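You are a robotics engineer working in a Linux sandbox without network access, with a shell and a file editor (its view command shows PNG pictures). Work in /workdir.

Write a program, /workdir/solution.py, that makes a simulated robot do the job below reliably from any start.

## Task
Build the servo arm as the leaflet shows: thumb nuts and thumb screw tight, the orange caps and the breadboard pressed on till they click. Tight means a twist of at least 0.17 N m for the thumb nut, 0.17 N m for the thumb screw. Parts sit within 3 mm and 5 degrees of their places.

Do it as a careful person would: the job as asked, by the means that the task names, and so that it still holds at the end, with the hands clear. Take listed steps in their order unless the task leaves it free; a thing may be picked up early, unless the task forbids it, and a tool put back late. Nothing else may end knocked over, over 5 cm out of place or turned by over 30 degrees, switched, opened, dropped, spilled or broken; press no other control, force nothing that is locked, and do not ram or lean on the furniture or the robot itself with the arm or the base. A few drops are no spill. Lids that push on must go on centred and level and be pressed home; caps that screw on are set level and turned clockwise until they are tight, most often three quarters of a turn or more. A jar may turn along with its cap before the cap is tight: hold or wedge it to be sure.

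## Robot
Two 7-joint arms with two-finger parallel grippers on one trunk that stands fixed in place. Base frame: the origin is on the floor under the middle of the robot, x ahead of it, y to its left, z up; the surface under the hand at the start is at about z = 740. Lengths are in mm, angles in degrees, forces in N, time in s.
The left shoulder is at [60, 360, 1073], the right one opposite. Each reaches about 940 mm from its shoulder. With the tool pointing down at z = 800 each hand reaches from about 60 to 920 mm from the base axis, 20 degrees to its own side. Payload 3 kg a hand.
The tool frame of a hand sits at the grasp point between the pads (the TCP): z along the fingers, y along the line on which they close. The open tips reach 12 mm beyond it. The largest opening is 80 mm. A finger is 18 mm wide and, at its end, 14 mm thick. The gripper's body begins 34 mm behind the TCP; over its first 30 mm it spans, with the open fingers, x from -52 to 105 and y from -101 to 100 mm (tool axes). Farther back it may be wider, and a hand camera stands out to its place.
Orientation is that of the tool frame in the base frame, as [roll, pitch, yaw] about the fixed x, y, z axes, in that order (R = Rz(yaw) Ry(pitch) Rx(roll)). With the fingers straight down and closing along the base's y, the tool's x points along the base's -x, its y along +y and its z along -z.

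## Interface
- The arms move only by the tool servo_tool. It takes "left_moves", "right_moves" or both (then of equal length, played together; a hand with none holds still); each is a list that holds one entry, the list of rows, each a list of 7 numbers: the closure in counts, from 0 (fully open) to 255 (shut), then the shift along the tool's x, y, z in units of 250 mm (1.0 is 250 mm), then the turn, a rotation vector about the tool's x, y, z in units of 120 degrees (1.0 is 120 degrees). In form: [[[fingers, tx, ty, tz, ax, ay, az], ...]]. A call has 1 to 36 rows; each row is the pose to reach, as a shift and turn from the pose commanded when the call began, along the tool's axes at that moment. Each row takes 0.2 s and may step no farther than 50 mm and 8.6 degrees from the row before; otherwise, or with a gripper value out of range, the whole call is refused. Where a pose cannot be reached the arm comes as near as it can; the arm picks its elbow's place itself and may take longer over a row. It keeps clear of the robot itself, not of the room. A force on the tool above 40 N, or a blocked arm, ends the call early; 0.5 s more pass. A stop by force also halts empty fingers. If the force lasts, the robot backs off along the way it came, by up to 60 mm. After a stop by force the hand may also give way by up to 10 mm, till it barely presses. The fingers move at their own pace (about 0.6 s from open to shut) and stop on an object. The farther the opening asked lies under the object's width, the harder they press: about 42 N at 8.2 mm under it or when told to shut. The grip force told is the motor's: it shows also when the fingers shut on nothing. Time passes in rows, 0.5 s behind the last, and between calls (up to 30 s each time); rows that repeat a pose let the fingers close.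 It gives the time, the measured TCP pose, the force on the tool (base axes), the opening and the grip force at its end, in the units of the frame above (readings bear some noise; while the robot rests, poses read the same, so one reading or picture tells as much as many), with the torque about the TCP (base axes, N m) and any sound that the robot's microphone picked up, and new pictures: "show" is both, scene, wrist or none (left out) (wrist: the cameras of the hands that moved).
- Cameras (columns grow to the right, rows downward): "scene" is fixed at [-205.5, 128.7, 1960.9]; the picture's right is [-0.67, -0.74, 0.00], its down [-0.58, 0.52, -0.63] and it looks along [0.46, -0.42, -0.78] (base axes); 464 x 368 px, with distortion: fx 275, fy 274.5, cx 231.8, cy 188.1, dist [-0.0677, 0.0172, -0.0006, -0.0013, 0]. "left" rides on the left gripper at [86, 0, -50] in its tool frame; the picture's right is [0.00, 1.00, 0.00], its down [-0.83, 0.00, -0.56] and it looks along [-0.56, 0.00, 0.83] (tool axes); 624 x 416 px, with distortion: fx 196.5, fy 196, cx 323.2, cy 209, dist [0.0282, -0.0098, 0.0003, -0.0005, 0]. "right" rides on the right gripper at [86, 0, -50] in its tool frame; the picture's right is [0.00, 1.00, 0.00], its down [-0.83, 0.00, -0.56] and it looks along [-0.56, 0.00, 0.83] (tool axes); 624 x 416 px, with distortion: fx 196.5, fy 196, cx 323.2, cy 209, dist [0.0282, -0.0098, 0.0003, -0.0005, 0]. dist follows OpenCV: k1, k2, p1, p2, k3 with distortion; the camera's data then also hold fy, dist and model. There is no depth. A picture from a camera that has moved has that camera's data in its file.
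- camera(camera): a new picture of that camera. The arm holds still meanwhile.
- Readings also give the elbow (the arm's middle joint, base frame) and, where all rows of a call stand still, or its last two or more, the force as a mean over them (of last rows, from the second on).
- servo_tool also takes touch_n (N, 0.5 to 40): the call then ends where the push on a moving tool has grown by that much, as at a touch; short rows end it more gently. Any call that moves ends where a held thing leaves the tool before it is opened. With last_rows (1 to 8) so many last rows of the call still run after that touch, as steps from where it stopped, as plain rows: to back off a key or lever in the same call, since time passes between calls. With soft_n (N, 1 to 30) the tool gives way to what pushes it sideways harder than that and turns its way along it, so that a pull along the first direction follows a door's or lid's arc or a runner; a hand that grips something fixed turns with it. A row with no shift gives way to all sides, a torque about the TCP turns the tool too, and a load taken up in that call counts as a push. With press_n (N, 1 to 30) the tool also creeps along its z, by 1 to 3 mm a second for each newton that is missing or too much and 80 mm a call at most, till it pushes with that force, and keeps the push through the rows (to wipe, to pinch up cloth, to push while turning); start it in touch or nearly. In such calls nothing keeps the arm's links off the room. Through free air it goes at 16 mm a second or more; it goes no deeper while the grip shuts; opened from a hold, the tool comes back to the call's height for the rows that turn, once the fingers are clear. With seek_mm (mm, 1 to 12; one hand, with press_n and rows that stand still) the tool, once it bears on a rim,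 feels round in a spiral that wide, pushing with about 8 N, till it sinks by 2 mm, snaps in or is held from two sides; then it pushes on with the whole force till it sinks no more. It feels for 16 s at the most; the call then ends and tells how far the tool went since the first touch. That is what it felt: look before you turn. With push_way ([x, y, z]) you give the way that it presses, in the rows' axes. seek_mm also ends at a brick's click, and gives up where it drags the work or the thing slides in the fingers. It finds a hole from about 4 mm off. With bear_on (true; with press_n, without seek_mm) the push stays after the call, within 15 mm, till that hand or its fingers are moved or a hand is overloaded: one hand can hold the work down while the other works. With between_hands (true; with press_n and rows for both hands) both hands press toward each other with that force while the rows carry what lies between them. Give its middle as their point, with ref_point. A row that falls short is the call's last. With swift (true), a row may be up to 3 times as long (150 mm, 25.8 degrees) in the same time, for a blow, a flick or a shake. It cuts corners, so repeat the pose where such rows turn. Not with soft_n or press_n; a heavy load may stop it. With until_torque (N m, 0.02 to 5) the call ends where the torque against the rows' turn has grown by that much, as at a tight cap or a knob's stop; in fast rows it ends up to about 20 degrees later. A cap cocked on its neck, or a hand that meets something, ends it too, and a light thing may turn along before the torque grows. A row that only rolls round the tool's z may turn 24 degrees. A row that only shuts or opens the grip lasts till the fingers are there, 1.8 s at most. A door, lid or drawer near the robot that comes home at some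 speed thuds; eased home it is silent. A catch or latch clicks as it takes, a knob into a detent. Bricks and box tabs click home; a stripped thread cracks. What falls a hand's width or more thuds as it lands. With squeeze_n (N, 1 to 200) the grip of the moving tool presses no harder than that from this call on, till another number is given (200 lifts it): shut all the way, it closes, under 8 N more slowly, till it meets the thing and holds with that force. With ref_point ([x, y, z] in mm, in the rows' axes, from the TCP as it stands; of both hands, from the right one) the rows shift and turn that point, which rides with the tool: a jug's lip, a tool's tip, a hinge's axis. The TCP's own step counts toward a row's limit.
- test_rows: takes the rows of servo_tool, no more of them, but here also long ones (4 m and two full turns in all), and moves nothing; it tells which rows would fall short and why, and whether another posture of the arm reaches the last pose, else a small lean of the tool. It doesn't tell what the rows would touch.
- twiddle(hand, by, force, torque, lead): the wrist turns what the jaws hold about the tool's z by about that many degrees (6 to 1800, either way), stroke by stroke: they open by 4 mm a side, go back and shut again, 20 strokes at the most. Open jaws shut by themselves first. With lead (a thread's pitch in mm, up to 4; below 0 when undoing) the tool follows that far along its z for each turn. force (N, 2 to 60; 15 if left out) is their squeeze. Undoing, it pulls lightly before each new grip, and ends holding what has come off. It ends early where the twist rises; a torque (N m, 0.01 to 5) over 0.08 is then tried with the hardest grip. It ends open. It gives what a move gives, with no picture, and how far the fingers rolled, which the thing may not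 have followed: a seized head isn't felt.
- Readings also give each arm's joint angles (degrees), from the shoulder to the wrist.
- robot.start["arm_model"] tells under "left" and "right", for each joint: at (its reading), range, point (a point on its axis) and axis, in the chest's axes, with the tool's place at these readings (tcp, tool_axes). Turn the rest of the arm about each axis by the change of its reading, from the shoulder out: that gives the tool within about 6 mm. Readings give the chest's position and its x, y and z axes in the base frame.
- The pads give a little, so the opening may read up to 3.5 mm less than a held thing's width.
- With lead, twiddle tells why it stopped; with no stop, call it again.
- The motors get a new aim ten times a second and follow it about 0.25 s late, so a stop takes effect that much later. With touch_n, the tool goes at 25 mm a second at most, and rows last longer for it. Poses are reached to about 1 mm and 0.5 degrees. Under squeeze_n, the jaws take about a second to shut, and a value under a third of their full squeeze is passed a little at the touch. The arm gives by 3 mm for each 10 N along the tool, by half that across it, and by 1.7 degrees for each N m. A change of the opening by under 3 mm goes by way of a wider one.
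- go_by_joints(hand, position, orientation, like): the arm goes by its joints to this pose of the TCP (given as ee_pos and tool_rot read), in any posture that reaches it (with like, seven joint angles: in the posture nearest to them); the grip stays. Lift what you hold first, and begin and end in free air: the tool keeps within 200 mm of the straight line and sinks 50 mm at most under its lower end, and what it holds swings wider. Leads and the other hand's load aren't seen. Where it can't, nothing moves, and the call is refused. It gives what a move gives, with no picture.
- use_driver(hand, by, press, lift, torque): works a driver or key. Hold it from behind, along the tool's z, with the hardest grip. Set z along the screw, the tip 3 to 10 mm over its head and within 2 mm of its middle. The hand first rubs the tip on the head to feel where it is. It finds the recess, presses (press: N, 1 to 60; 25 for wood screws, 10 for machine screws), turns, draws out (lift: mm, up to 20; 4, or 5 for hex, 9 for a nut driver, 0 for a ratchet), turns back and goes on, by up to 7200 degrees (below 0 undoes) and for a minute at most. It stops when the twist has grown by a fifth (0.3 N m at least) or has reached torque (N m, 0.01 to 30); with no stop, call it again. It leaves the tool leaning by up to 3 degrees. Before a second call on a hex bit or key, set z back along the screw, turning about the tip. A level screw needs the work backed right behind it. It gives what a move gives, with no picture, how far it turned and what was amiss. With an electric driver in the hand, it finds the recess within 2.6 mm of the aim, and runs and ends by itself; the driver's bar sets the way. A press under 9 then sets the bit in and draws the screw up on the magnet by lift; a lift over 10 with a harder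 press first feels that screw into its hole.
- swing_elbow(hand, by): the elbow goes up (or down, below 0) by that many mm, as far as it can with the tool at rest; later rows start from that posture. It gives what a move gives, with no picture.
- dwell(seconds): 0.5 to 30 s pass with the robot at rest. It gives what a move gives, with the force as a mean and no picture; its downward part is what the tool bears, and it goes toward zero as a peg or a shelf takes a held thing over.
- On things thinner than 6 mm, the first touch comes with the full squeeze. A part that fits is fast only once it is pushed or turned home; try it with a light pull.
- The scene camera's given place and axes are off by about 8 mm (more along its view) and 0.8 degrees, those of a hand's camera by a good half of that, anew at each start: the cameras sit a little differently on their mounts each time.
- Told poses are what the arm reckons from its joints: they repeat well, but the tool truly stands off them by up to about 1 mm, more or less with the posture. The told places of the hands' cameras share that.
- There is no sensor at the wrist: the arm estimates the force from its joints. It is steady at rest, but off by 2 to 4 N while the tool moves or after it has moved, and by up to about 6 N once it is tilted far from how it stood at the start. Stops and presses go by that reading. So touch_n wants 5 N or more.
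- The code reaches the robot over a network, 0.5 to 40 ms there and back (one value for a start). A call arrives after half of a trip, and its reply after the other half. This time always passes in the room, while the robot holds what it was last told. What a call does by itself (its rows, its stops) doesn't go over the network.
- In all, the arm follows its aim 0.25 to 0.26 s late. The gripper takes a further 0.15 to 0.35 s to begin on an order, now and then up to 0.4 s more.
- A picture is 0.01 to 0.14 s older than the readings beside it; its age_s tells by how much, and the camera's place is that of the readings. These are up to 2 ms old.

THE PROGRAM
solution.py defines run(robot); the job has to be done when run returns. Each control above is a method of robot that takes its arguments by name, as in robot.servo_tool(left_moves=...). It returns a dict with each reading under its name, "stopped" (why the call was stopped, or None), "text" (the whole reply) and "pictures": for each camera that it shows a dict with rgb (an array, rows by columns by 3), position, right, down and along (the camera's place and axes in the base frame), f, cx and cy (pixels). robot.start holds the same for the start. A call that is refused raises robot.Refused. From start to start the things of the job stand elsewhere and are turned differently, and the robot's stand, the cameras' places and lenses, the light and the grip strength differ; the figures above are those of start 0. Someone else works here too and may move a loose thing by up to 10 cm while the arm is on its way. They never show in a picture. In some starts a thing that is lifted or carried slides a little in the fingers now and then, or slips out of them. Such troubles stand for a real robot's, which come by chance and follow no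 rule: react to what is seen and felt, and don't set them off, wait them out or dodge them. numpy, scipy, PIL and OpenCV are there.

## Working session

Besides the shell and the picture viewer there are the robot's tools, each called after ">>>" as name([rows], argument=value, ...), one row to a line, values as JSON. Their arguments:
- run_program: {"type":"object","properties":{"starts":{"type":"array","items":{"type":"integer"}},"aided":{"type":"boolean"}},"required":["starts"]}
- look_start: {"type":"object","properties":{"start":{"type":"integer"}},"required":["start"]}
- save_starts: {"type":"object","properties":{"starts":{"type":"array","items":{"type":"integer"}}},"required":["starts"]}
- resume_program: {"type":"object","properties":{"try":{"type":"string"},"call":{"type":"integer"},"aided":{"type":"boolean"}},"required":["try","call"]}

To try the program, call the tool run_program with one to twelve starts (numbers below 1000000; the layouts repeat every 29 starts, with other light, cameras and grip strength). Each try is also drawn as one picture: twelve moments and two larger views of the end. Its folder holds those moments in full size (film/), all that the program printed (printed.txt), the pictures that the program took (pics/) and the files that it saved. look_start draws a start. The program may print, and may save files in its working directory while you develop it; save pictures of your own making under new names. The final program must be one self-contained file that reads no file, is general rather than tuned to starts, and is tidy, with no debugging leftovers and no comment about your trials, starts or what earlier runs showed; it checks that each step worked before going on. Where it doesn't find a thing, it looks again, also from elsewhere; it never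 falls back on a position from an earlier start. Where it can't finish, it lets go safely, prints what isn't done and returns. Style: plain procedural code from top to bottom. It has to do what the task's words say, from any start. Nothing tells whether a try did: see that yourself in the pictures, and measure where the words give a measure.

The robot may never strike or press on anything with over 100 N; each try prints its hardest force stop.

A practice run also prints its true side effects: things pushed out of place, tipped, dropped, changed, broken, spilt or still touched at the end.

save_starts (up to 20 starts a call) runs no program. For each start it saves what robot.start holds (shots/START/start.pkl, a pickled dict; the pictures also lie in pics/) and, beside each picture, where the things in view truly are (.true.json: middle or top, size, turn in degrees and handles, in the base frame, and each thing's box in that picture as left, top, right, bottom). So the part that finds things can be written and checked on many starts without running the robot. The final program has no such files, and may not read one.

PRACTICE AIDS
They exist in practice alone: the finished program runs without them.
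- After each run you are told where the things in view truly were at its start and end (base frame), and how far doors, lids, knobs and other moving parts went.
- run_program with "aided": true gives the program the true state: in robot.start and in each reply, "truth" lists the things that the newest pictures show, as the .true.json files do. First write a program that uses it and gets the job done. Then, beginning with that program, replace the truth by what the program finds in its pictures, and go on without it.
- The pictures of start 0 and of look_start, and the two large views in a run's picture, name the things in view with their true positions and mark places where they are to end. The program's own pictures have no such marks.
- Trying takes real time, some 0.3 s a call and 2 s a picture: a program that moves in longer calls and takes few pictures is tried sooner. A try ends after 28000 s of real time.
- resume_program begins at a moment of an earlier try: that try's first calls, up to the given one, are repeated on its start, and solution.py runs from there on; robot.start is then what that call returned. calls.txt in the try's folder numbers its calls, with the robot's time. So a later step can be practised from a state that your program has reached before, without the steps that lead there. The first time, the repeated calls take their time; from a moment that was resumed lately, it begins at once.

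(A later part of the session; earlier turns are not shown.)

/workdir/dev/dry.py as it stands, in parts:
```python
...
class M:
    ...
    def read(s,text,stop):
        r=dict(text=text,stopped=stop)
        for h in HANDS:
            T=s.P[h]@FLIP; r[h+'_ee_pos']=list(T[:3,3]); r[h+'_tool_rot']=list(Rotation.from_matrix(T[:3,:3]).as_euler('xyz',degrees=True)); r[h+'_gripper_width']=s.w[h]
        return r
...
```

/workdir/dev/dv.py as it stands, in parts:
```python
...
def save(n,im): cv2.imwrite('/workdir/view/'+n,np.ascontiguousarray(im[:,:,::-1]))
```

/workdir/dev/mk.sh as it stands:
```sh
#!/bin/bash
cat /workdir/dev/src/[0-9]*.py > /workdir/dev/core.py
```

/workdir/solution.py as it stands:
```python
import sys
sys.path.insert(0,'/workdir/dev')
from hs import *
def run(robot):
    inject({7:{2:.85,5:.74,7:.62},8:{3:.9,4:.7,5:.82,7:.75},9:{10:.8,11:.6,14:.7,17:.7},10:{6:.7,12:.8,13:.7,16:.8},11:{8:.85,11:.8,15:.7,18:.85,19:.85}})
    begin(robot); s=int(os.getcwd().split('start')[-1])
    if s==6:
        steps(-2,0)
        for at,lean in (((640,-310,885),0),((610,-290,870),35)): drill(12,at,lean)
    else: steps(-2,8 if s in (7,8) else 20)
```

```bash
cd /workdir; bash dev/mk.sh; wc -l dev/core.py; cat /tmp/r2.txt | tail -20; cp dev/core.py solution.py; python -c "import ast;ast.parse(open('solution.py').read())"; pgrep -af python | head
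```

```text
1604 dev/core.py
start1 102 ['sleeve 0.59@[685, 137, 756]y11t87'] [] was [] 44s
```

>>> run_program(starts=[201,202,203,204,205,206,207,208,209,210])

```text
start 201: the program ran to its end; ended at 1108 s after 686 calls; force stops 0; side effects: none; picture: runs/035_start201/film.png
truly, at the start (base frame, mm): fibreboard arm base middle [790.0, -25.0, 778.0], turned -90.0 degrees; counterweight middle [762.0, 201.0, 759.0], turned -90.0 degrees; spacer sleeve middle [620.0, 197.0, 761.0], turned -90.0 degrees; counterweight middle [848.0, 205.0, 759.0], turned -90.0 degrees; spacer sleeve middle [688.0, 250.0, 761.0], turned -90.0 degrees; black servo mount middle [690.0, 60.0, 759.0], turned -90.0 degrees; pan servo middle [689.0, 175.0, 771.0], turned -98.0 degrees; silver servo clamp middle [690.0, -80.0, 761.0], turned -90.0 degrees; glide post middle [765.0, 267.0, 775.0], turned -90.0 degrees; servo horn middle [620.0, -183.0, 757.0], turned -70.0 degrees; arm boom middle [620.0, -44.0, 772.0], turned -90.0 degrees; claw servo middle [687.0, -185.0, 764.0], turned -80.0 degrees; left claw finger middle [828.0, -270.0, 756.0], turned -90.0 degrees; right claw finger middle [767.0, -270.0, 756.0], turned -90.0 degrees; claw cover middle [695.0, -303.0, 759.0], turned -90.0 degrees; thumb nut middle [618.0, 90.0, 756.0], turned -90.0 degrees
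truly, at the end (base frame, mm): fibreboard arm base middle [769.0, -21.0, 778.0], turned -90.0 degrees; counterweight middle [769.0, 104.0, 768.0], turned -90.0 degrees; spacer sleeve middle [769.0, 41.0, 770.0], turned -108.0 degrees; counterweight middle [769.0, 104.0, 788.0], turned -105.0 degrees; spacer sleeve middle [769.0, -43.0, 770.0], turned -106.0 degrees; black servo mount middle [769.0, 0.0, 784.0], turned -90.0 degrees; pan servo middle [769.0, 0.0, 783.0], turned -91.0 degrees; silver servo clamp middle [769.0, -1.0, 791.0], turned -90.0 degrees; glide post middle [769.0, -133.0, 784.0], turned -120.0 degrees; servo horn middle [769.0, -10.0, 807.0], turned -90.0 degrees; arm boom middle [770.0, -80.0, 826.0], turned -90.0 degrees; claw servo middle [763.0, -111.0, 815.0], turned -90.0 degrees; left claw finger middle [783.0, -167.0, 830.0], turned -90.0 degrees; right claw finger middle [758.0, -167.0, 830.0], turned -88.0 degrees; claw cover middle [770.0, -133.0, 831.0], turned -90.0 degrees; thumb nut middle [769.0, 41.0, 801.0], turned 15.0 degrees
The breadboard was not to be had where it lay.
The servo arm is built.

start 202: the program ran to its end; ended at 1120 s after 678 calls; force stops 0; side effects: none; picture: runs/035_start202/film.png
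truly, at the start (base frame, mm): fibreboard arm base middle [790.0, -25.0, 778.0], turned -90.0 degrees; counterweight middle [762.0, 201.0, 759.0], turned -90.0 degrees; spacer sleeve middle [620.0, 197.0, 761.0], turned -90.0 degrees; counterweight middle [848.0, 205.0, 759.0], turned -90.0 degrees; spacer sleeve middle [688.0, 250.0, 761.0], turned -90.0 degrees; black servo mount middle [690.0, 60.0, 759.0], turned -90.0 degrees; pan servo middle [689.0, 175.0, 771.0], turned -98.0 degrees; silver servo clamp middle [690.0, -80.0, 761.0], turned -90.0 degrees; glide post middle [765.0, 267.0, 775.0], turned -90.0 degrees; servo horn middle [620.0, -183.0, 757.0], turned -70.0 degrees; arm boom middle [620.0, -44.0, 772.0], turned -90.0 degrees; claw servo middle [687.0, -185.0, 764.0], turned -80.0 degrees; left claw finger middle [828.0, -270.0, 756.0], turned -90.0 degrees; right claw finger middle [767.0, -270.0, 756.0], turned -90.0 degrees; claw cover middle [695.0, -303.0, 759.0], turned -90.0 degrees; thumb nut middle [618.0, 90.0, 756.0], turned -90.0 degrees
truly, at the end (base frame, mm): fibreboard arm base middle [770.0, -19.0, 778.0], turned -91.0 degrees; counterweight middle [772.0, 105.0, 768.0], turned -90.0 degrees; spacer sleeve middle [771.0, 43.0, 770.0], turned -106.0 degrees; counterweight middle [772.0, 105.0, 788.0], turned -104.0 degrees; spacer sleeve middle [769.0, -41.0, 770.0], turned -106.0 degrees; black servo mount middle [771.0, 1.0, 784.0], turned -91.0 degrees; pan servo middle [770.0, 1.0, 783.0], turned -92.0 degrees; silver servo clamp middle [770.0, 1.0, 791.0], turned -91.0 degrees; glide post middle [767.0, -132.0, 784.0], turned -106.0 degrees; servo horn middle [770.0, -9.0, 807.0], turned -92.0 degrees; arm boom middle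 [769.0, -78.0, 826.0], turned -91.0 degrees; claw servo middle [763.0, -108.0, 815.0], turned -90.0 degrees; left claw finger middle [781.0, -165.0, 830.0], turned -92.0 degrees; right claw finger middle [756.0, -164.0, 830.0], turned -90.0 degrees; claw cover middle [768.0, -130.0, 831.0], turned -90.0 degrees; thumb nut middle [771.0, 43.0, 801.0], turned -6.0 degrees
The breadboard was not to be had where it lay.
The servo arm is built.

start 203: the program ran to its end; ended at 1087 s after 675 calls; force stops 0; side effects: none; picture: runs/035_start203/film.png
truly, at the start (base frame, mm): fibreboard arm base middle [790.0, -25.0, 778.0], turned -90.0 degrees; counterweight middle [762.0, 201.0, 759.0], turned -90.0 degrees; spacer sleeve middle [620.0, 197.0, 761.0], turned -90.0 degrees; counterweight middle [848.0, 205.0, 759.0], turned -90.0 degrees; spacer sleeve middle [688.0, 250.0, 761.0], turned -90.0 degrees; black servo mount middle [690.0, 60.0, 759.0], turned -90.0 degrees; pan servo middle [689.0, 175.0, 771.0], turned -98.0 degrees; silver servo clamp middle [690.0, -80.0, 761.0], turned -90.0 degrees; glide post middle [765.0, 267.0, 775.0], turned -90.0 degrees; servo horn middle [620.0, -183.0, 757.0], turned -70.0 degrees; arm boom middle [620.0, -44.0, 772.0], turned -90.0 degrees; claw servo middle [687.0, -185.0, 764.0], turned -80.0 degrees; left claw finger middle [828.0, -270.0, 756.0], turned -90.0 degrees; right claw finger middle [767.0, -270.0, 756.0], turned -90.0 degrees; claw cover middle [695.0, -303.0, 759.0], turned -90.0 degrees; thumb nut middle [618.0, 90.0, 756.0], turned -90.0 degrees
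truly, at the end (base frame, mm): fibreboard arm base middle [770.0, -20.0, 778.0], turned -91.0 degrees; counterweight middle [772.0, 106.0, 768.0], turned -90.0 degrees; spacer sleeve middle [771.0, 43.0, 770.0], turned -112.0 degrees; counterweight middle [772.0, 105.0, 788.0], turned -105.0 degrees; spacer sleeve middle [769.0, -41.0, 770.0], turned -106.0 degrees; black servo mount middle [770.0, 1.0, 784.0], turned -91.0 degrees; pan servo middle [770.0, 1.0, 783.0], turned -92.0 degrees; silver servo clamp middle [770.0, 1.0, 791.0], turned -91.0 degrees; glide post middle [768.0, -132.0, 784.0], turned -120.0 degrees; servo horn middle [770.0, -9.0, 807.0], turned -92.0 degrees; arm boom middle [769.0, -78.0, 826.0], turned -91.0 degrees; claw servo middle [762.0, -109.0, 815.0], turned -92.0 degrees; left claw finger middle [779.0, -166.0, 830.0], turned -90.0 degrees; right claw finger middle [754.0, -165.0, 830.0], turned -90.0 degrees; claw cover middle [767.0, -131.0, 831.0], turned -91.0 degrees; thumb nut middle [771.0, 42.0, 801.0], turned 3.0 degrees
The servo arm is built.

start 204: the program ran to its end; ended at 1285 s after 798 calls; force stops 0; side effects: none; picture: runs/035_start204/film.png
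truly, at the start (base frame, mm): fibreboard arm base middle [791.0, -30.0, 778.0], turned -90.0 degrees; counterweight middle [763.0, 196.0, 759.0], turned -90.0 degrees; spacer sleeve middle [621.0, 192.0, 761.0], turned -90.0 degrees; counterweight middle [849.0, 200.0, 759.0], turned -90.0 degrees; spacer sleeve middle [689.0, 245.0, 761.0], turned -90.0 degrees; black servo mount middle [691.0, 55.0, 759.0], turned -90.0 degrees; pan servo middle [690.0, 170.0, 771.0], turned -98.0 degrees; silver servo clamp middle [691.0, -85.0, 761.0], turned -90.0 degrees; glide post middle [766.0, 262.0, 775.0], turned -90.0 degrees; servo horn middle [621.0, -188.0, 757.0], turned -70.0 degrees; arm boom middle [621.0, -49.0, 772.0], turned -90.0 degrees; claw servo middle [688.0, -189.0, 764.0], turned -80.0 degrees; left claw finger middle [829.0, -274.0, 756.0], turned -90.0 degrees; right claw finger middle [768.0, -274.0, 756.0], turned -90.0 degrees; claw cover middle [696.0, -308.0, 759.0], turned -90.0 degrees; thumb nut middle [619.0, 85.0, 756.0], turned -90.0 degrees
truly, at the end (base frame, mm): fibreboard arm base middle [769.0, -22.0, 778.0], turned -91.0 degrees; counterweight middle [771.0, 103.0, 768.0], turned -90.0 degrees; spacer sleeve middle [770.0, 40.0, 770.0], turned -108.0 degrees; counterweight middle [771.0, 103.0, 788.0], turned -105.0 degrees; spacer sleeve middle [769.0, -44.0, 770.0], turned -107.0 degrees; black servo mount middle [770.0, -2.0, 784.0], turned -91.0 degrees; pan servo middle [770.0, -2.0, 783.0], turned -92.0 degrees; silver servo clamp middle [770.0, -2.0, 791.0], turned -91.0 degrees; glide post middle [767.0, -134.0, 784.0], turned -124.0 degrees; servo horn middle [770.0, -12.0, 807.0], turned -92.0 degrees; arm boom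 middle [769.0, -81.0, 826.0], turned -90.0 degrees; claw servo middle [763.0, -111.0, 815.0], turned -90.0 degrees; left claw finger middle [780.0, -168.0, 830.0], turned -91.0 degrees; right claw finger middle [756.0, -168.0, 830.0], turned -89.0 degrees; claw cover middle [768.0, -134.0, 831.0], turned -90.0 degrees; thumb nut middle [770.0, 40.0, 801.0], turned -3.0 degrees
The clamp would not go on.
The servo arm is built.

start 205: the program ran to its end; ended at 1077 s after 676 calls; force stops 0; side effects: none; picture: runs/035_start205/film.png
truly, at the start (base frame, mm): fibreboard arm base middle [791.0, -28.0, 778.0], turned -90.0 degrees; counterweight middle [764.0, 198.0, 759.0], turned -90.0 degrees; spacer sleeve middle [622.0, 195.0, 761.0], turned -90.0 degrees; counterweight middle [850.0, 202.0, 759.0], turned -90.0 degrees; spacer sleeve middle [690.0, 247.0, 761.0], turned -90.0 degrees; black servo mount middle [691.0, 57.0, 759.0], turned -90.0 degrees; pan servo middle [691.0, 172.0, 771.0], turned -98.0 degrees; silver servo clamp middle [690.0, -83.0, 761.0], turned -90.0 degrees; glide post middle [767.0, 264.0, 775.0], turned -90.0 degrees; servo horn middle [620.0, -185.0, 757.0], turned -70.0 degrees; arm boom middle [620.0, -46.0, 772.0], turned -90.0 degrees; claw servo middle [687.0, -187.0, 764.0], turned -80.0 degrees; left claw finger middle [828.0, -273.0, 756.0], turned -90.0 degrees; right claw finger middle [767.0, -272.0, 756.0], turned -90.0 degrees; claw cover middle [694.0, -306.0, 759.0], turned -90.0 degrees; thumb nut middle [619.0, 88.0, 756.0], turned -90.0 degrees
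truly, at the end (base frame, mm): fibreboard arm base middle [770.0, -21.0, 778.0], turned -91.0 degrees; counterweight middle [772.0, 104.0, 768.0], turned -90.0 degrees; spacer sleeve middle [771.0, 42.0, 770.0], turned -109.0 degrees; counterweight middle [773.0, 104.0, 788.0], turned -105.0 degrees; spacer sleeve middle [770.0, -42.0, 770.0], turned -106.0 degrees; black servo mount middle [770.0, 0.0, 784.0], turned -91.0 degrees; pan servo middle [769.0, 0.0, 783.0], turned -91.0 degrees; silver servo clamp middle [770.0, 0.0, 791.0], turned -91.0 degrees; glide post middle [767.0, -133.0, 784.0], turned -121.0 degrees; servo horn middle [770.0, -10.0, 807.0], turned -91.0 degrees; arm boom middle [769.0, -80.0, 826.0], turned -91.0 degrees; claw servo middle [762.0, -110.0, 815.0], turned -91.0 degrees; left claw finger middle [779.0, -167.0, 830.0], turned -91.0 degrees; right claw finger middle [755.0, -167.0, 830.0], turned -91.0 degrees; claw cover middle [768.0, -133.0, 831.0], turned -91.0 degrees; thumb nut middle [771.0, 41.0, 801.0], turned 3.0 degrees
The servo arm is built.

start 206: the program ran to its end; ended at 1093 s after 673 calls; force stops 0; side effects: none; picture: runs/035_start206/film.png
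truly, at the start (base frame, mm): fibreboard arm base middle [794.0, -11.0, 778.0], turned -90.0 degrees; counterweight middle [767.0, 215.0, 759.0], turned -90.0 degrees; spacer sleeve middle [625.0, 212.0, 761.0], turned -90.0 degrees; counterweight middle [853.0, 219.0, 759.0], turned -90.0 degrees; spacer sleeve middle [693.0, 265.0, 761.0], turned -90.0 degrees; black servo mount middle [694.0, 75.0, 759.0], turned -90.0 degrees; pan servo middle [694.0, 190.0, 771.0], turned -98.0 degrees; silver servo clamp middle [694.0, -65.0, 761.0], turned -90.0 degrees; glide post middle [770.0, 281.0, 775.0], turned -90.0 degrees; servo horn middle [623.0, -168.0, 757.0], turned -70.0 degrees; arm boom middle [624.0, -29.0, 772.0], turned -90.0 degrees; claw servo middle [690.0, -170.0, 764.0], turned -80.0 degrees; left claw finger middle [831.0, -255.0, 756.0], turned -90.0 degrees; right claw finger middle [770.0, -255.0, 756.0], turned -90.0 degrees; claw cover middle [698.0, -288.0, 759.0], turned -90.0 degrees; thumb nut middle [622.0, 105.0, 756.0], turned -90.0 degrees
truly, at the end (base frame, mm): fibreboard arm base middle [775.0, -19.0, 778.0], turned -93.0 degrees; counterweight middle [780.0, 106.0, 768.0], turned -90.0 degrees; spacer sleeve middle [777.0, 43.0, 770.0], turned -109.0 degrees; counterweight middle [780.0, 106.0, 788.0], turned -105.0 degrees; spacer sleeve middle [773.0, -41.0, 770.0], turned -104.0 degrees; black servo mount middle [775.0, 1.0, 784.0], turned -93.0 degrees; pan servo middle [775.0, 1.0, 783.0], turned -94.0 degrees; silver servo clamp middle [776.0, 2.0, 791.0], turned -94.0 degrees; glide post middle [769.0, -131.0, 784.0], turned -106.0 degrees; servo horn middle [775.0, -9.0, 807.0], turned -94.0 degrees; arm boom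 middle [772.0, -77.0, 826.0], turned -93.0 degrees; claw servo middle [764.0, -108.0, 815.0], turned -93.0 degrees; left claw finger middle [780.0, -165.0, 830.0], turned -93.0 degrees; right claw finger middle [756.0, -164.0, 830.0], turned -91.0 degrees; claw cover middle [769.0, -130.0, 831.0], turned -93.0 degrees; thumb nut middle [778.0, 43.0, 801.0], turned 0.0 degrees
The servo arm is built.

start 207: the program ran to its end; ended at 1084 s after 676 calls; force stops 0; side effects: none; picture: runs/035_start207/film.png
truly, at the start (base frame, mm): fibreboard arm base middle [788.0, -19.0, 778.0], turned -90.0 degrees; counterweight middle [759.0, 207.0, 759.0], turned -90.0 degrees; spacer sleeve middle [617.0, 202.0, 761.0], turned -90.0 degrees; counterweight middle [845.0, 211.0, 759.0], turned -90.0 degrees; spacer sleeve middle [685.0, 256.0, 761.0], turned -90.0 degrees; black servo mount middle [688.0, 66.0, 759.0], turned -90.0 degrees; pan servo middle [687.0, 181.0, 771.0], turned -98.0 degrees; silver servo clamp middle [688.0, -74.0, 761.0], turned -90.0 degrees; glide post middle [762.0, 273.0, 775.0], turned -90.0 degrees; servo horn middle [618.0, -178.0, 757.0], turned -70.0 degrees; arm boom middle [618.0, -39.0, 772.0], turned -90.0 degrees; claw servo middle [686.0, -179.0, 764.0], turned -80.0 degrees; left claw finger middle [827.0, -263.0, 756.0], turned -90.0 degrees; right claw finger middle [766.0, -263.0, 756.0], turned -90.0 degrees; claw cover middle [694.0, -297.0, 759.0], turned -90.0 degrees; thumb nut middle [616.0, 95.0, 756.0], turned -90.0 degrees
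truly, at the end (base frame, mm): fibreboard arm base middle [766.0, -20.0, 778.0], turned -91.0 degrees; counterweight middle [768.0, 105.0, 768.0], turned -90.0 degrees; spacer sleeve middle [767.0, 42.0, 770.0], turned -107.0 degrees; counterweight middle [767.0, 106.0, 788.0], turned -105.0 degrees; spacer sleeve middle [767.0, -41.0, 770.0], turned -106.0 degrees; black servo mount middle [767.0, 0.0, 784.0], turned -91.0 degrees; pan servo middle [767.0, 0.0, 783.0], turned -91.0 degrees; silver servo clamp middle [766.0, 0.0, 791.0], turned -91.0 degrees; glide post middle [765.0, -132.0, 784.0], turned -90.0 degrees; servo horn middle [767.0, -10.0, 807.0], turned -90.0 degrees; arm boom middle [766.0, -79.0, 826.0], turned -90.0 degrees; claw servo middle [760.0, -110.0, 815.0], turned -90.0 degrees; left claw finger middle [778.0, -166.0, 830.0], turned -90.0 degrees; right claw finger middle [754.0, -166.0, 830.0], turned -89.0 degrees; claw cover middle [766.0, -132.0, 831.0], turned -90.0 degrees; thumb nut middle [767.0, 42.0, 801.0], turned -15.0 degrees
The thumb nut was not to be had where it lay.
The servo arm is built.

start 208: the program ran to its end; ended at 1202 s after 757 calls; force stops 0; side effects: none; picture: runs/035_start208/film.png
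truly, at the start (base frame, mm): fibreboard arm base middle [790.0, -25.0, 778.0], turned -90.0 degrees; counterweight middle [762.0, 201.0, 759.0], turned -90.0 degrees; spacer sleeve middle [620.0, 197.0, 761.0], turned -90.0 degrees; counterweight middle [848.0, 205.0, 759.0], turned -90.0 degrees; spacer sleeve middle [688.0, 250.0, 761.0], turned -90.0 degrees; black servo mount middle [690.0, 60.0, 759.0], turned -90.0 degrees; pan servo middle [689.0, 175.0, 771.0], turned -98.0 degrees; silver servo clamp middle [690.0, -80.0, 761.0], turned -90.0 degrees; glide post middle [765.0, 267.0, 775.0], turned -90.0 degrees; servo horn middle [620.0, -183.0, 757.0], turned -70.0 degrees; arm boom middle [620.0, -44.0, 772.0], turned -90.0 degrees; claw servo middle [687.0, -185.0, 764.0], turned -80.0 degrees; left claw finger middle [828.0, -270.0, 756.0], turned -90.0 degrees; right claw finger middle [767.0, -270.0, 756.0], turned -90.0 degrees; claw cover middle [695.0, -303.0, 759.0], turned -90.0 degrees; thumb nut middle [618.0, 90.0, 756.0], turned -90.0 degrees
truly, at the end (base frame, mm): fibreboard arm base middle [769.0, -21.0, 778.0], turned -91.0 degrees; counterweight middle [771.0, 105.0, 768.0], turned -91.0 degrees; spacer sleeve middle [770.0, 42.0, 770.0], turned -107.0 degrees; counterweight middle [771.0, 104.0, 788.0], turned -107.0 degrees; spacer sleeve middle [768.0, -42.0, 770.0], turned -107.0 degrees; black servo mount middle [770.0, 0.0, 784.0], turned -91.0 degrees; pan servo middle [769.0, 0.0, 783.0], turned -91.0 degrees; silver servo clamp middle [769.0, 0.0, 791.0], turned -91.0 degrees; glide post middle [766.0, -133.0, 784.0], turned -122.0 degrees; servo horn middle [769.0, -10.0, 807.0], turned -91.0 degrees; arm boom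 middle [768.0, -79.0, 826.0], turned -91.0 degrees; claw servo middle [761.0, -110.0, 815.0], turned -91.0 degrees; left claw finger middle [778.0, -167.0, 830.0], turned -91.0 degrees; right claw finger middle [754.0, -166.0, 830.0], turned -90.0 degrees; claw cover middle [766.0, -132.0, 831.0], turned -91.0 degrees; thumb nut middle [770.0, 41.0, 801.0], turned -12.0 degrees
The counterweight has slipped out of the fingers.
The mount has slipped out of the fingers.
The servo arm is built.

start 209: the program ran to its end; ended at 1043 s after 648 calls; force stops 0; side effects: none; picture: runs/035_start209/film.png
truly, at the start (base frame, mm): fibreboard arm base middle [790.0, -25.0, 778.0], turned -90.0 degrees; counterweight middle [762.0, 201.0, 759.0], turned -90.0 degrees; spacer sleeve middle [620.0, 197.0, 761.0], turned -90.0 degrees; counterweight middle [848.0, 205.0, 759.0], turned -90.0 degrees; spacer sleeve middle [688.0, 250.0, 761.0], turned -90.0 degrees; black servo mount middle [690.0, 60.0, 759.0], turned -90.0 degrees; pan servo middle [689.0, 175.0, 771.0], turned -98.0 degrees; silver servo clamp middle [690.0, -80.0, 761.0], turned -90.0 degrees; glide post middle [765.0, 267.0, 775.0], turned -90.0 degrees; servo horn middle [620.0, -183.0, 757.0], turned -70.0 degrees; arm boom middle [620.0, -44.0, 772.0], turned -90.0 degrees; claw servo middle [687.0, -185.0, 764.0], turned -80.0 degrees; left claw finger middle [828.0, -270.0, 756.0], turned -90.0 degrees; right claw finger middle [767.0, -270.0, 756.0], turned -90.0 degrees; claw cover middle [695.0, -303.0, 759.0], turned -90.0 degrees; thumb nut middle [618.0, 90.0, 756.0], turned -90.0 degrees
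truly, at the end (base frame, mm): fibreboard arm base middle [769.0, -20.0, 778.0], turned -91.0 degrees; counterweight middle [771.0, 106.0, 768.0], turned -90.0 degrees; spacer sleeve middle [770.0, 42.0, 770.0], turned -106.0 degrees; counterweight middle [771.0, 105.0, 788.0], turned -105.0 degrees; spacer sleeve middle [768.0, -41.0, 770.0], turned -106.0 degrees; black servo mount middle [769.0, 1.0, 784.0], turned -91.0 degrees; pan servo middle [769.0, 1.0, 783.0], turned -92.0 degrees; silver servo clamp middle [769.0, 1.0, 791.0], turned -91.0 degrees; glide post middle [767.0, -132.0, 784.0], turned -119.0 degrees; servo horn middle [769.0, -9.0, 807.0], turned -92.0 degrees; arm boom middle [768.0, -78.0, 826.0], turned -91.0 degrees; claw servo middle [761.0, -109.0, 815.0], turned -91.0 degrees; left claw finger middle [779.0, -166.0, 830.0], turned -90.0 degrees; right claw finger middle [755.0, -165.0, 830.0], turned -90.0 degrees; claw cover middle [767.0, -132.0, 831.0], turned -91.0 degrees; thumb nut middle [770.0, 42.0, 801.0], turned -7.0 degrees
The servo arm is built.

start 210: the program ran to its end; ended at 1086 s after 674 calls; force stops 0; side effects: none; picture: runs/035_start210/film.png
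truly, at the start (base frame, mm): fibreboard arm base middle [790.0, -25.0, 778.0], turned -90.0 degrees; counterweight middle [762.0, 201.0, 759.0], turned -90.0 degrees; spacer sleeve middle [620.0, 197.0, 761.0], turned -90.0 degrees; counterweight middle [848.0, 205.0, 759.0], turned -90.0 degrees; spacer sleeve middle [688.0, 250.0, 761.0], turned -90.0 degrees; black servo mount middle [690.0, 60.0, 759.0], turned -90.0 degrees; pan servo middle [689.0, 175.0, 771.0], turned -98.0 degrees; silver servo clamp middle [690.0, -80.0, 761.0], turned -90.0 degrees; glide post middle [765.0, 267.0, 775.0], turned -90.0 degrees; servo horn middle [620.0, -183.0, 757.0], turned -70.0 degrees; arm boom middle [620.0, -44.0, 772.0], turned -90.0 degrees; claw servo middle [687.0, -185.0, 764.0], turned -80.0 degrees; left claw finger middle [828.0, -270.0, 756.0], turned -90.0 degrees; right claw finger middle [767.0, -270.0, 756.0], turned -90.0 degrees; claw cover middle [695.0, -303.0, 759.0], turned -90.0 degrees; thumb nut middle [618.0, 90.0, 756.0], turned -90.0 degrees
truly, at the end (base frame, mm): fibreboard arm base middle [768.0, -20.0, 778.0], turned -91.0 degrees; counterweight middle [769.0, 105.0, 768.0], turned -91.0 degrees; spacer sleeve middle [769.0, 42.0, 770.0], turned -108.0 degrees; counterweight middle [769.0, 105.0, 788.0], turned -106.0 degrees; spacer sleeve middle [768.0, -43.0, 770.0], turned -107.0 degrees; black servo mount middle [769.0, 0.0, 784.0], turned -91.0 degrees; pan servo middle [769.0, 1.0, 783.0], turned -91.0 degrees; silver servo clamp middle [768.0, 0.0, 791.0], turned -91.0 degrees; glide post middle [767.0, -133.0, 784.0], turned -120.0 degrees; servo horn middle [769.0, -10.0, 807.0], turned -92.0 degrees; arm boom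 middle [767.0, -78.0, 826.0], turned -91.0 degrees; claw servo middle [760.0, -109.0, 815.0], turned -91.0 degrees; left claw finger middle [778.0, -165.0, 830.0], turned -90.0 degrees; right claw finger middle [754.0, -165.0, 830.0], turned -89.0 degrees; claw cover middle [766.0, -131.0, 831.0], turned -91.0 degrees; thumb nut middle [769.0, 42.0, 801.0], turned -2.0 degrees
The servo arm is built.
```

```bash
cd /workdir; cp solution.py dev/solution_035.py; cp -r dev/src dev/src_035; ls runs/035_start201 runs/035_start201/film; ls runs/035_start201/pics | tail -5; tail -5 runs/035_start201/calls.txt | cut -c1-300
```

```text
runs/035_start201:
calls.txt
film
film.png
pics
printed.txt
solution.py

runs/035_start201/film:
00_0s.png
01_37s.png
02_101s.png
03_128s.png
04_186s.png
05_265s.png
06_365s.png
07_505s.png
08_697s.png
09_817s.png
10_957s.png
11_1108s.png
707_right.png
723_right.json
723_right.png
738_right.json
738_right.png
682 1101.1 s servo_tool
683 1101.8 s servo_tool
684 1102.6 s servo_tool
685 1104.8 s servo_tool
686 1107.8 s servo_tool
```

View /workdir/runs/035_start201/film.png

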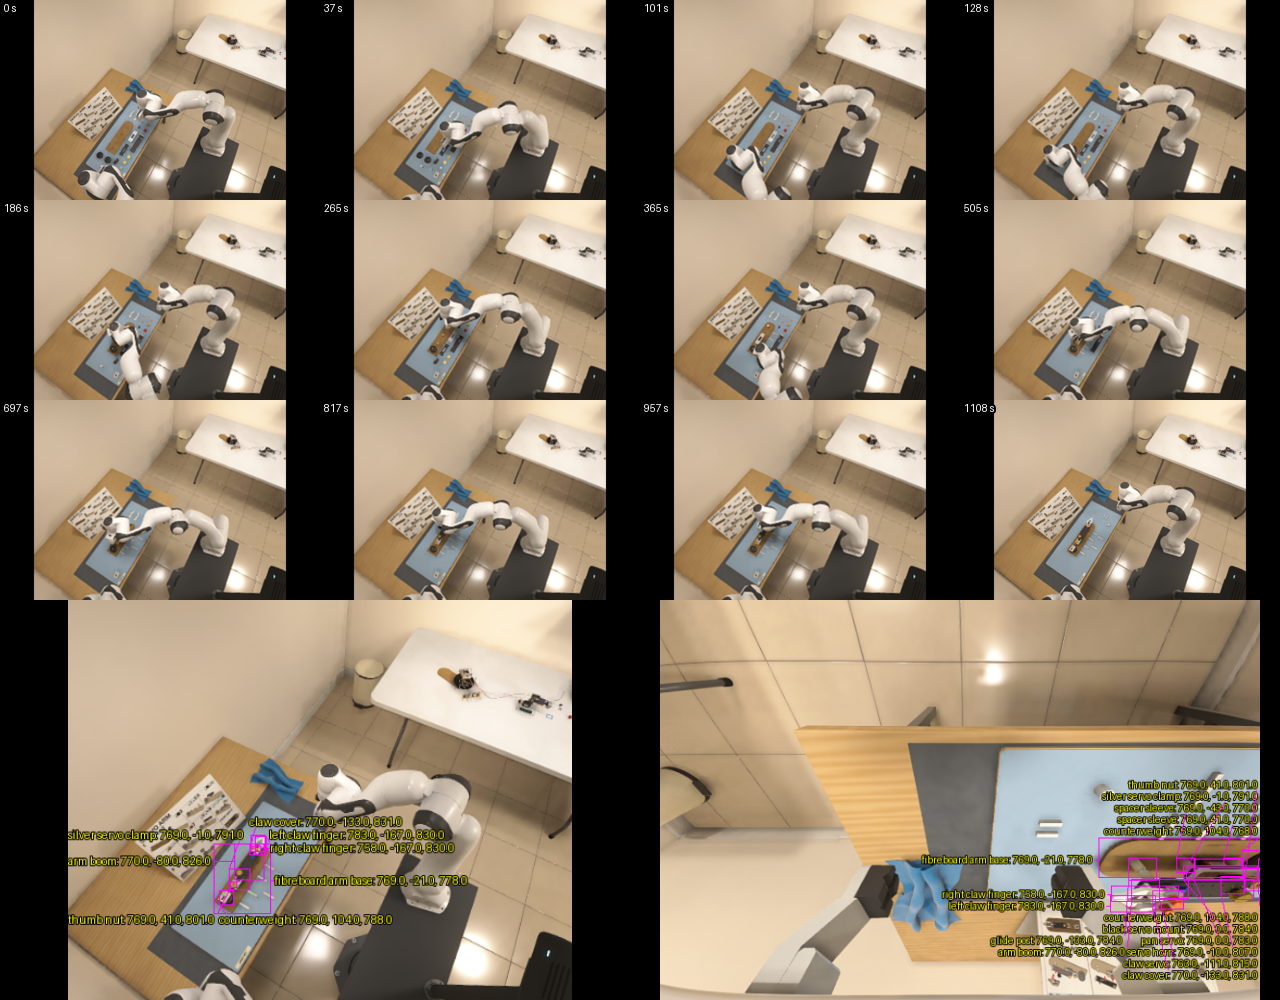

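```bash
cd /workdir; cat > /tmp/last.py <<'E'
import glob,os,sys
from PIL import Image, ImageDraw
runs=sorted(glob.glob('runs/%s_start*'%sys.argv[1]))
ims=[]
for r in runs:
    p=sorted(glob.glob(r+'/pics/*_right.png')+glob.glob(r+'/pics/*_left.png'),key=lambda s:int(os.path.basename(s).split('_')[0]))
    print(r,[os.path.basename(x) for x in p[-3:]])
    ims.append((r,p[-1]))
W=Image.new('RGB',(624*2,416*((len(ims)+1)//2)//1))
for i,(r,p) in enumerate(ims):
    im=Image.open(p).convert('RGB'); ImageDraw.Draw(im).text((4,4),r[-8:],fill=(255,0,0))
    W.paste(im,((i%2)*624,(i//2)*416))
W.save('view/last.png')
E
python /tmp/last.py 035; sed -n '/^def run/,$p' solution.py
```

```text
runs/035_start201 ['707_right.png', '723_right.png', '738_right.png']
runs/035_start202 ['701_right.png', '716_right.png', '732_right.png']
runs/035_start203 ['707_left.png', '713_right.png', '728_right.png']
runs/035_start204 ['824_right.png', '839_right.png', '854_right.png']
runs/035_start205 ['708_left.png', '713_right.png', '728_right.png']
runs/035_start206 ['695_right.png', '711_right.png', '726_right.png']
runs/035_start207 ['702_right.png', '718_right.png', '730_right.png']
runs/035_start208 ['794_left.png', '799_right.png', '812_right.png']
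runs/035_start209 ['681_left.png', '686_right.png', '702_right.png']
runs/035_start210 ['707_left.png', '712_right.png', '727_right.png']
def run(robot):
    global machine, reading
    machine, reading = robot, robot.start
    pending = list(STEPS)
    try:
        survey()
        bring_base_near()
        while pending:
            carry_out(pending[0])
            pending.pop(0)
        true_up()
        print('The servo arm is built.')
    except (Trouble, robot.Refused) as trouble:
        print('Stopped:', trouble)
        print('Not fitted:', ', '.join(step['kind'] for step in pending) or 'nothing')
    for hand in HANDS:
        if held_by(hand):
            with contextlib.suppress(Dropped):
                set_down(held_by(hand), held_by(hand)['origin'])
        park(hand)
```

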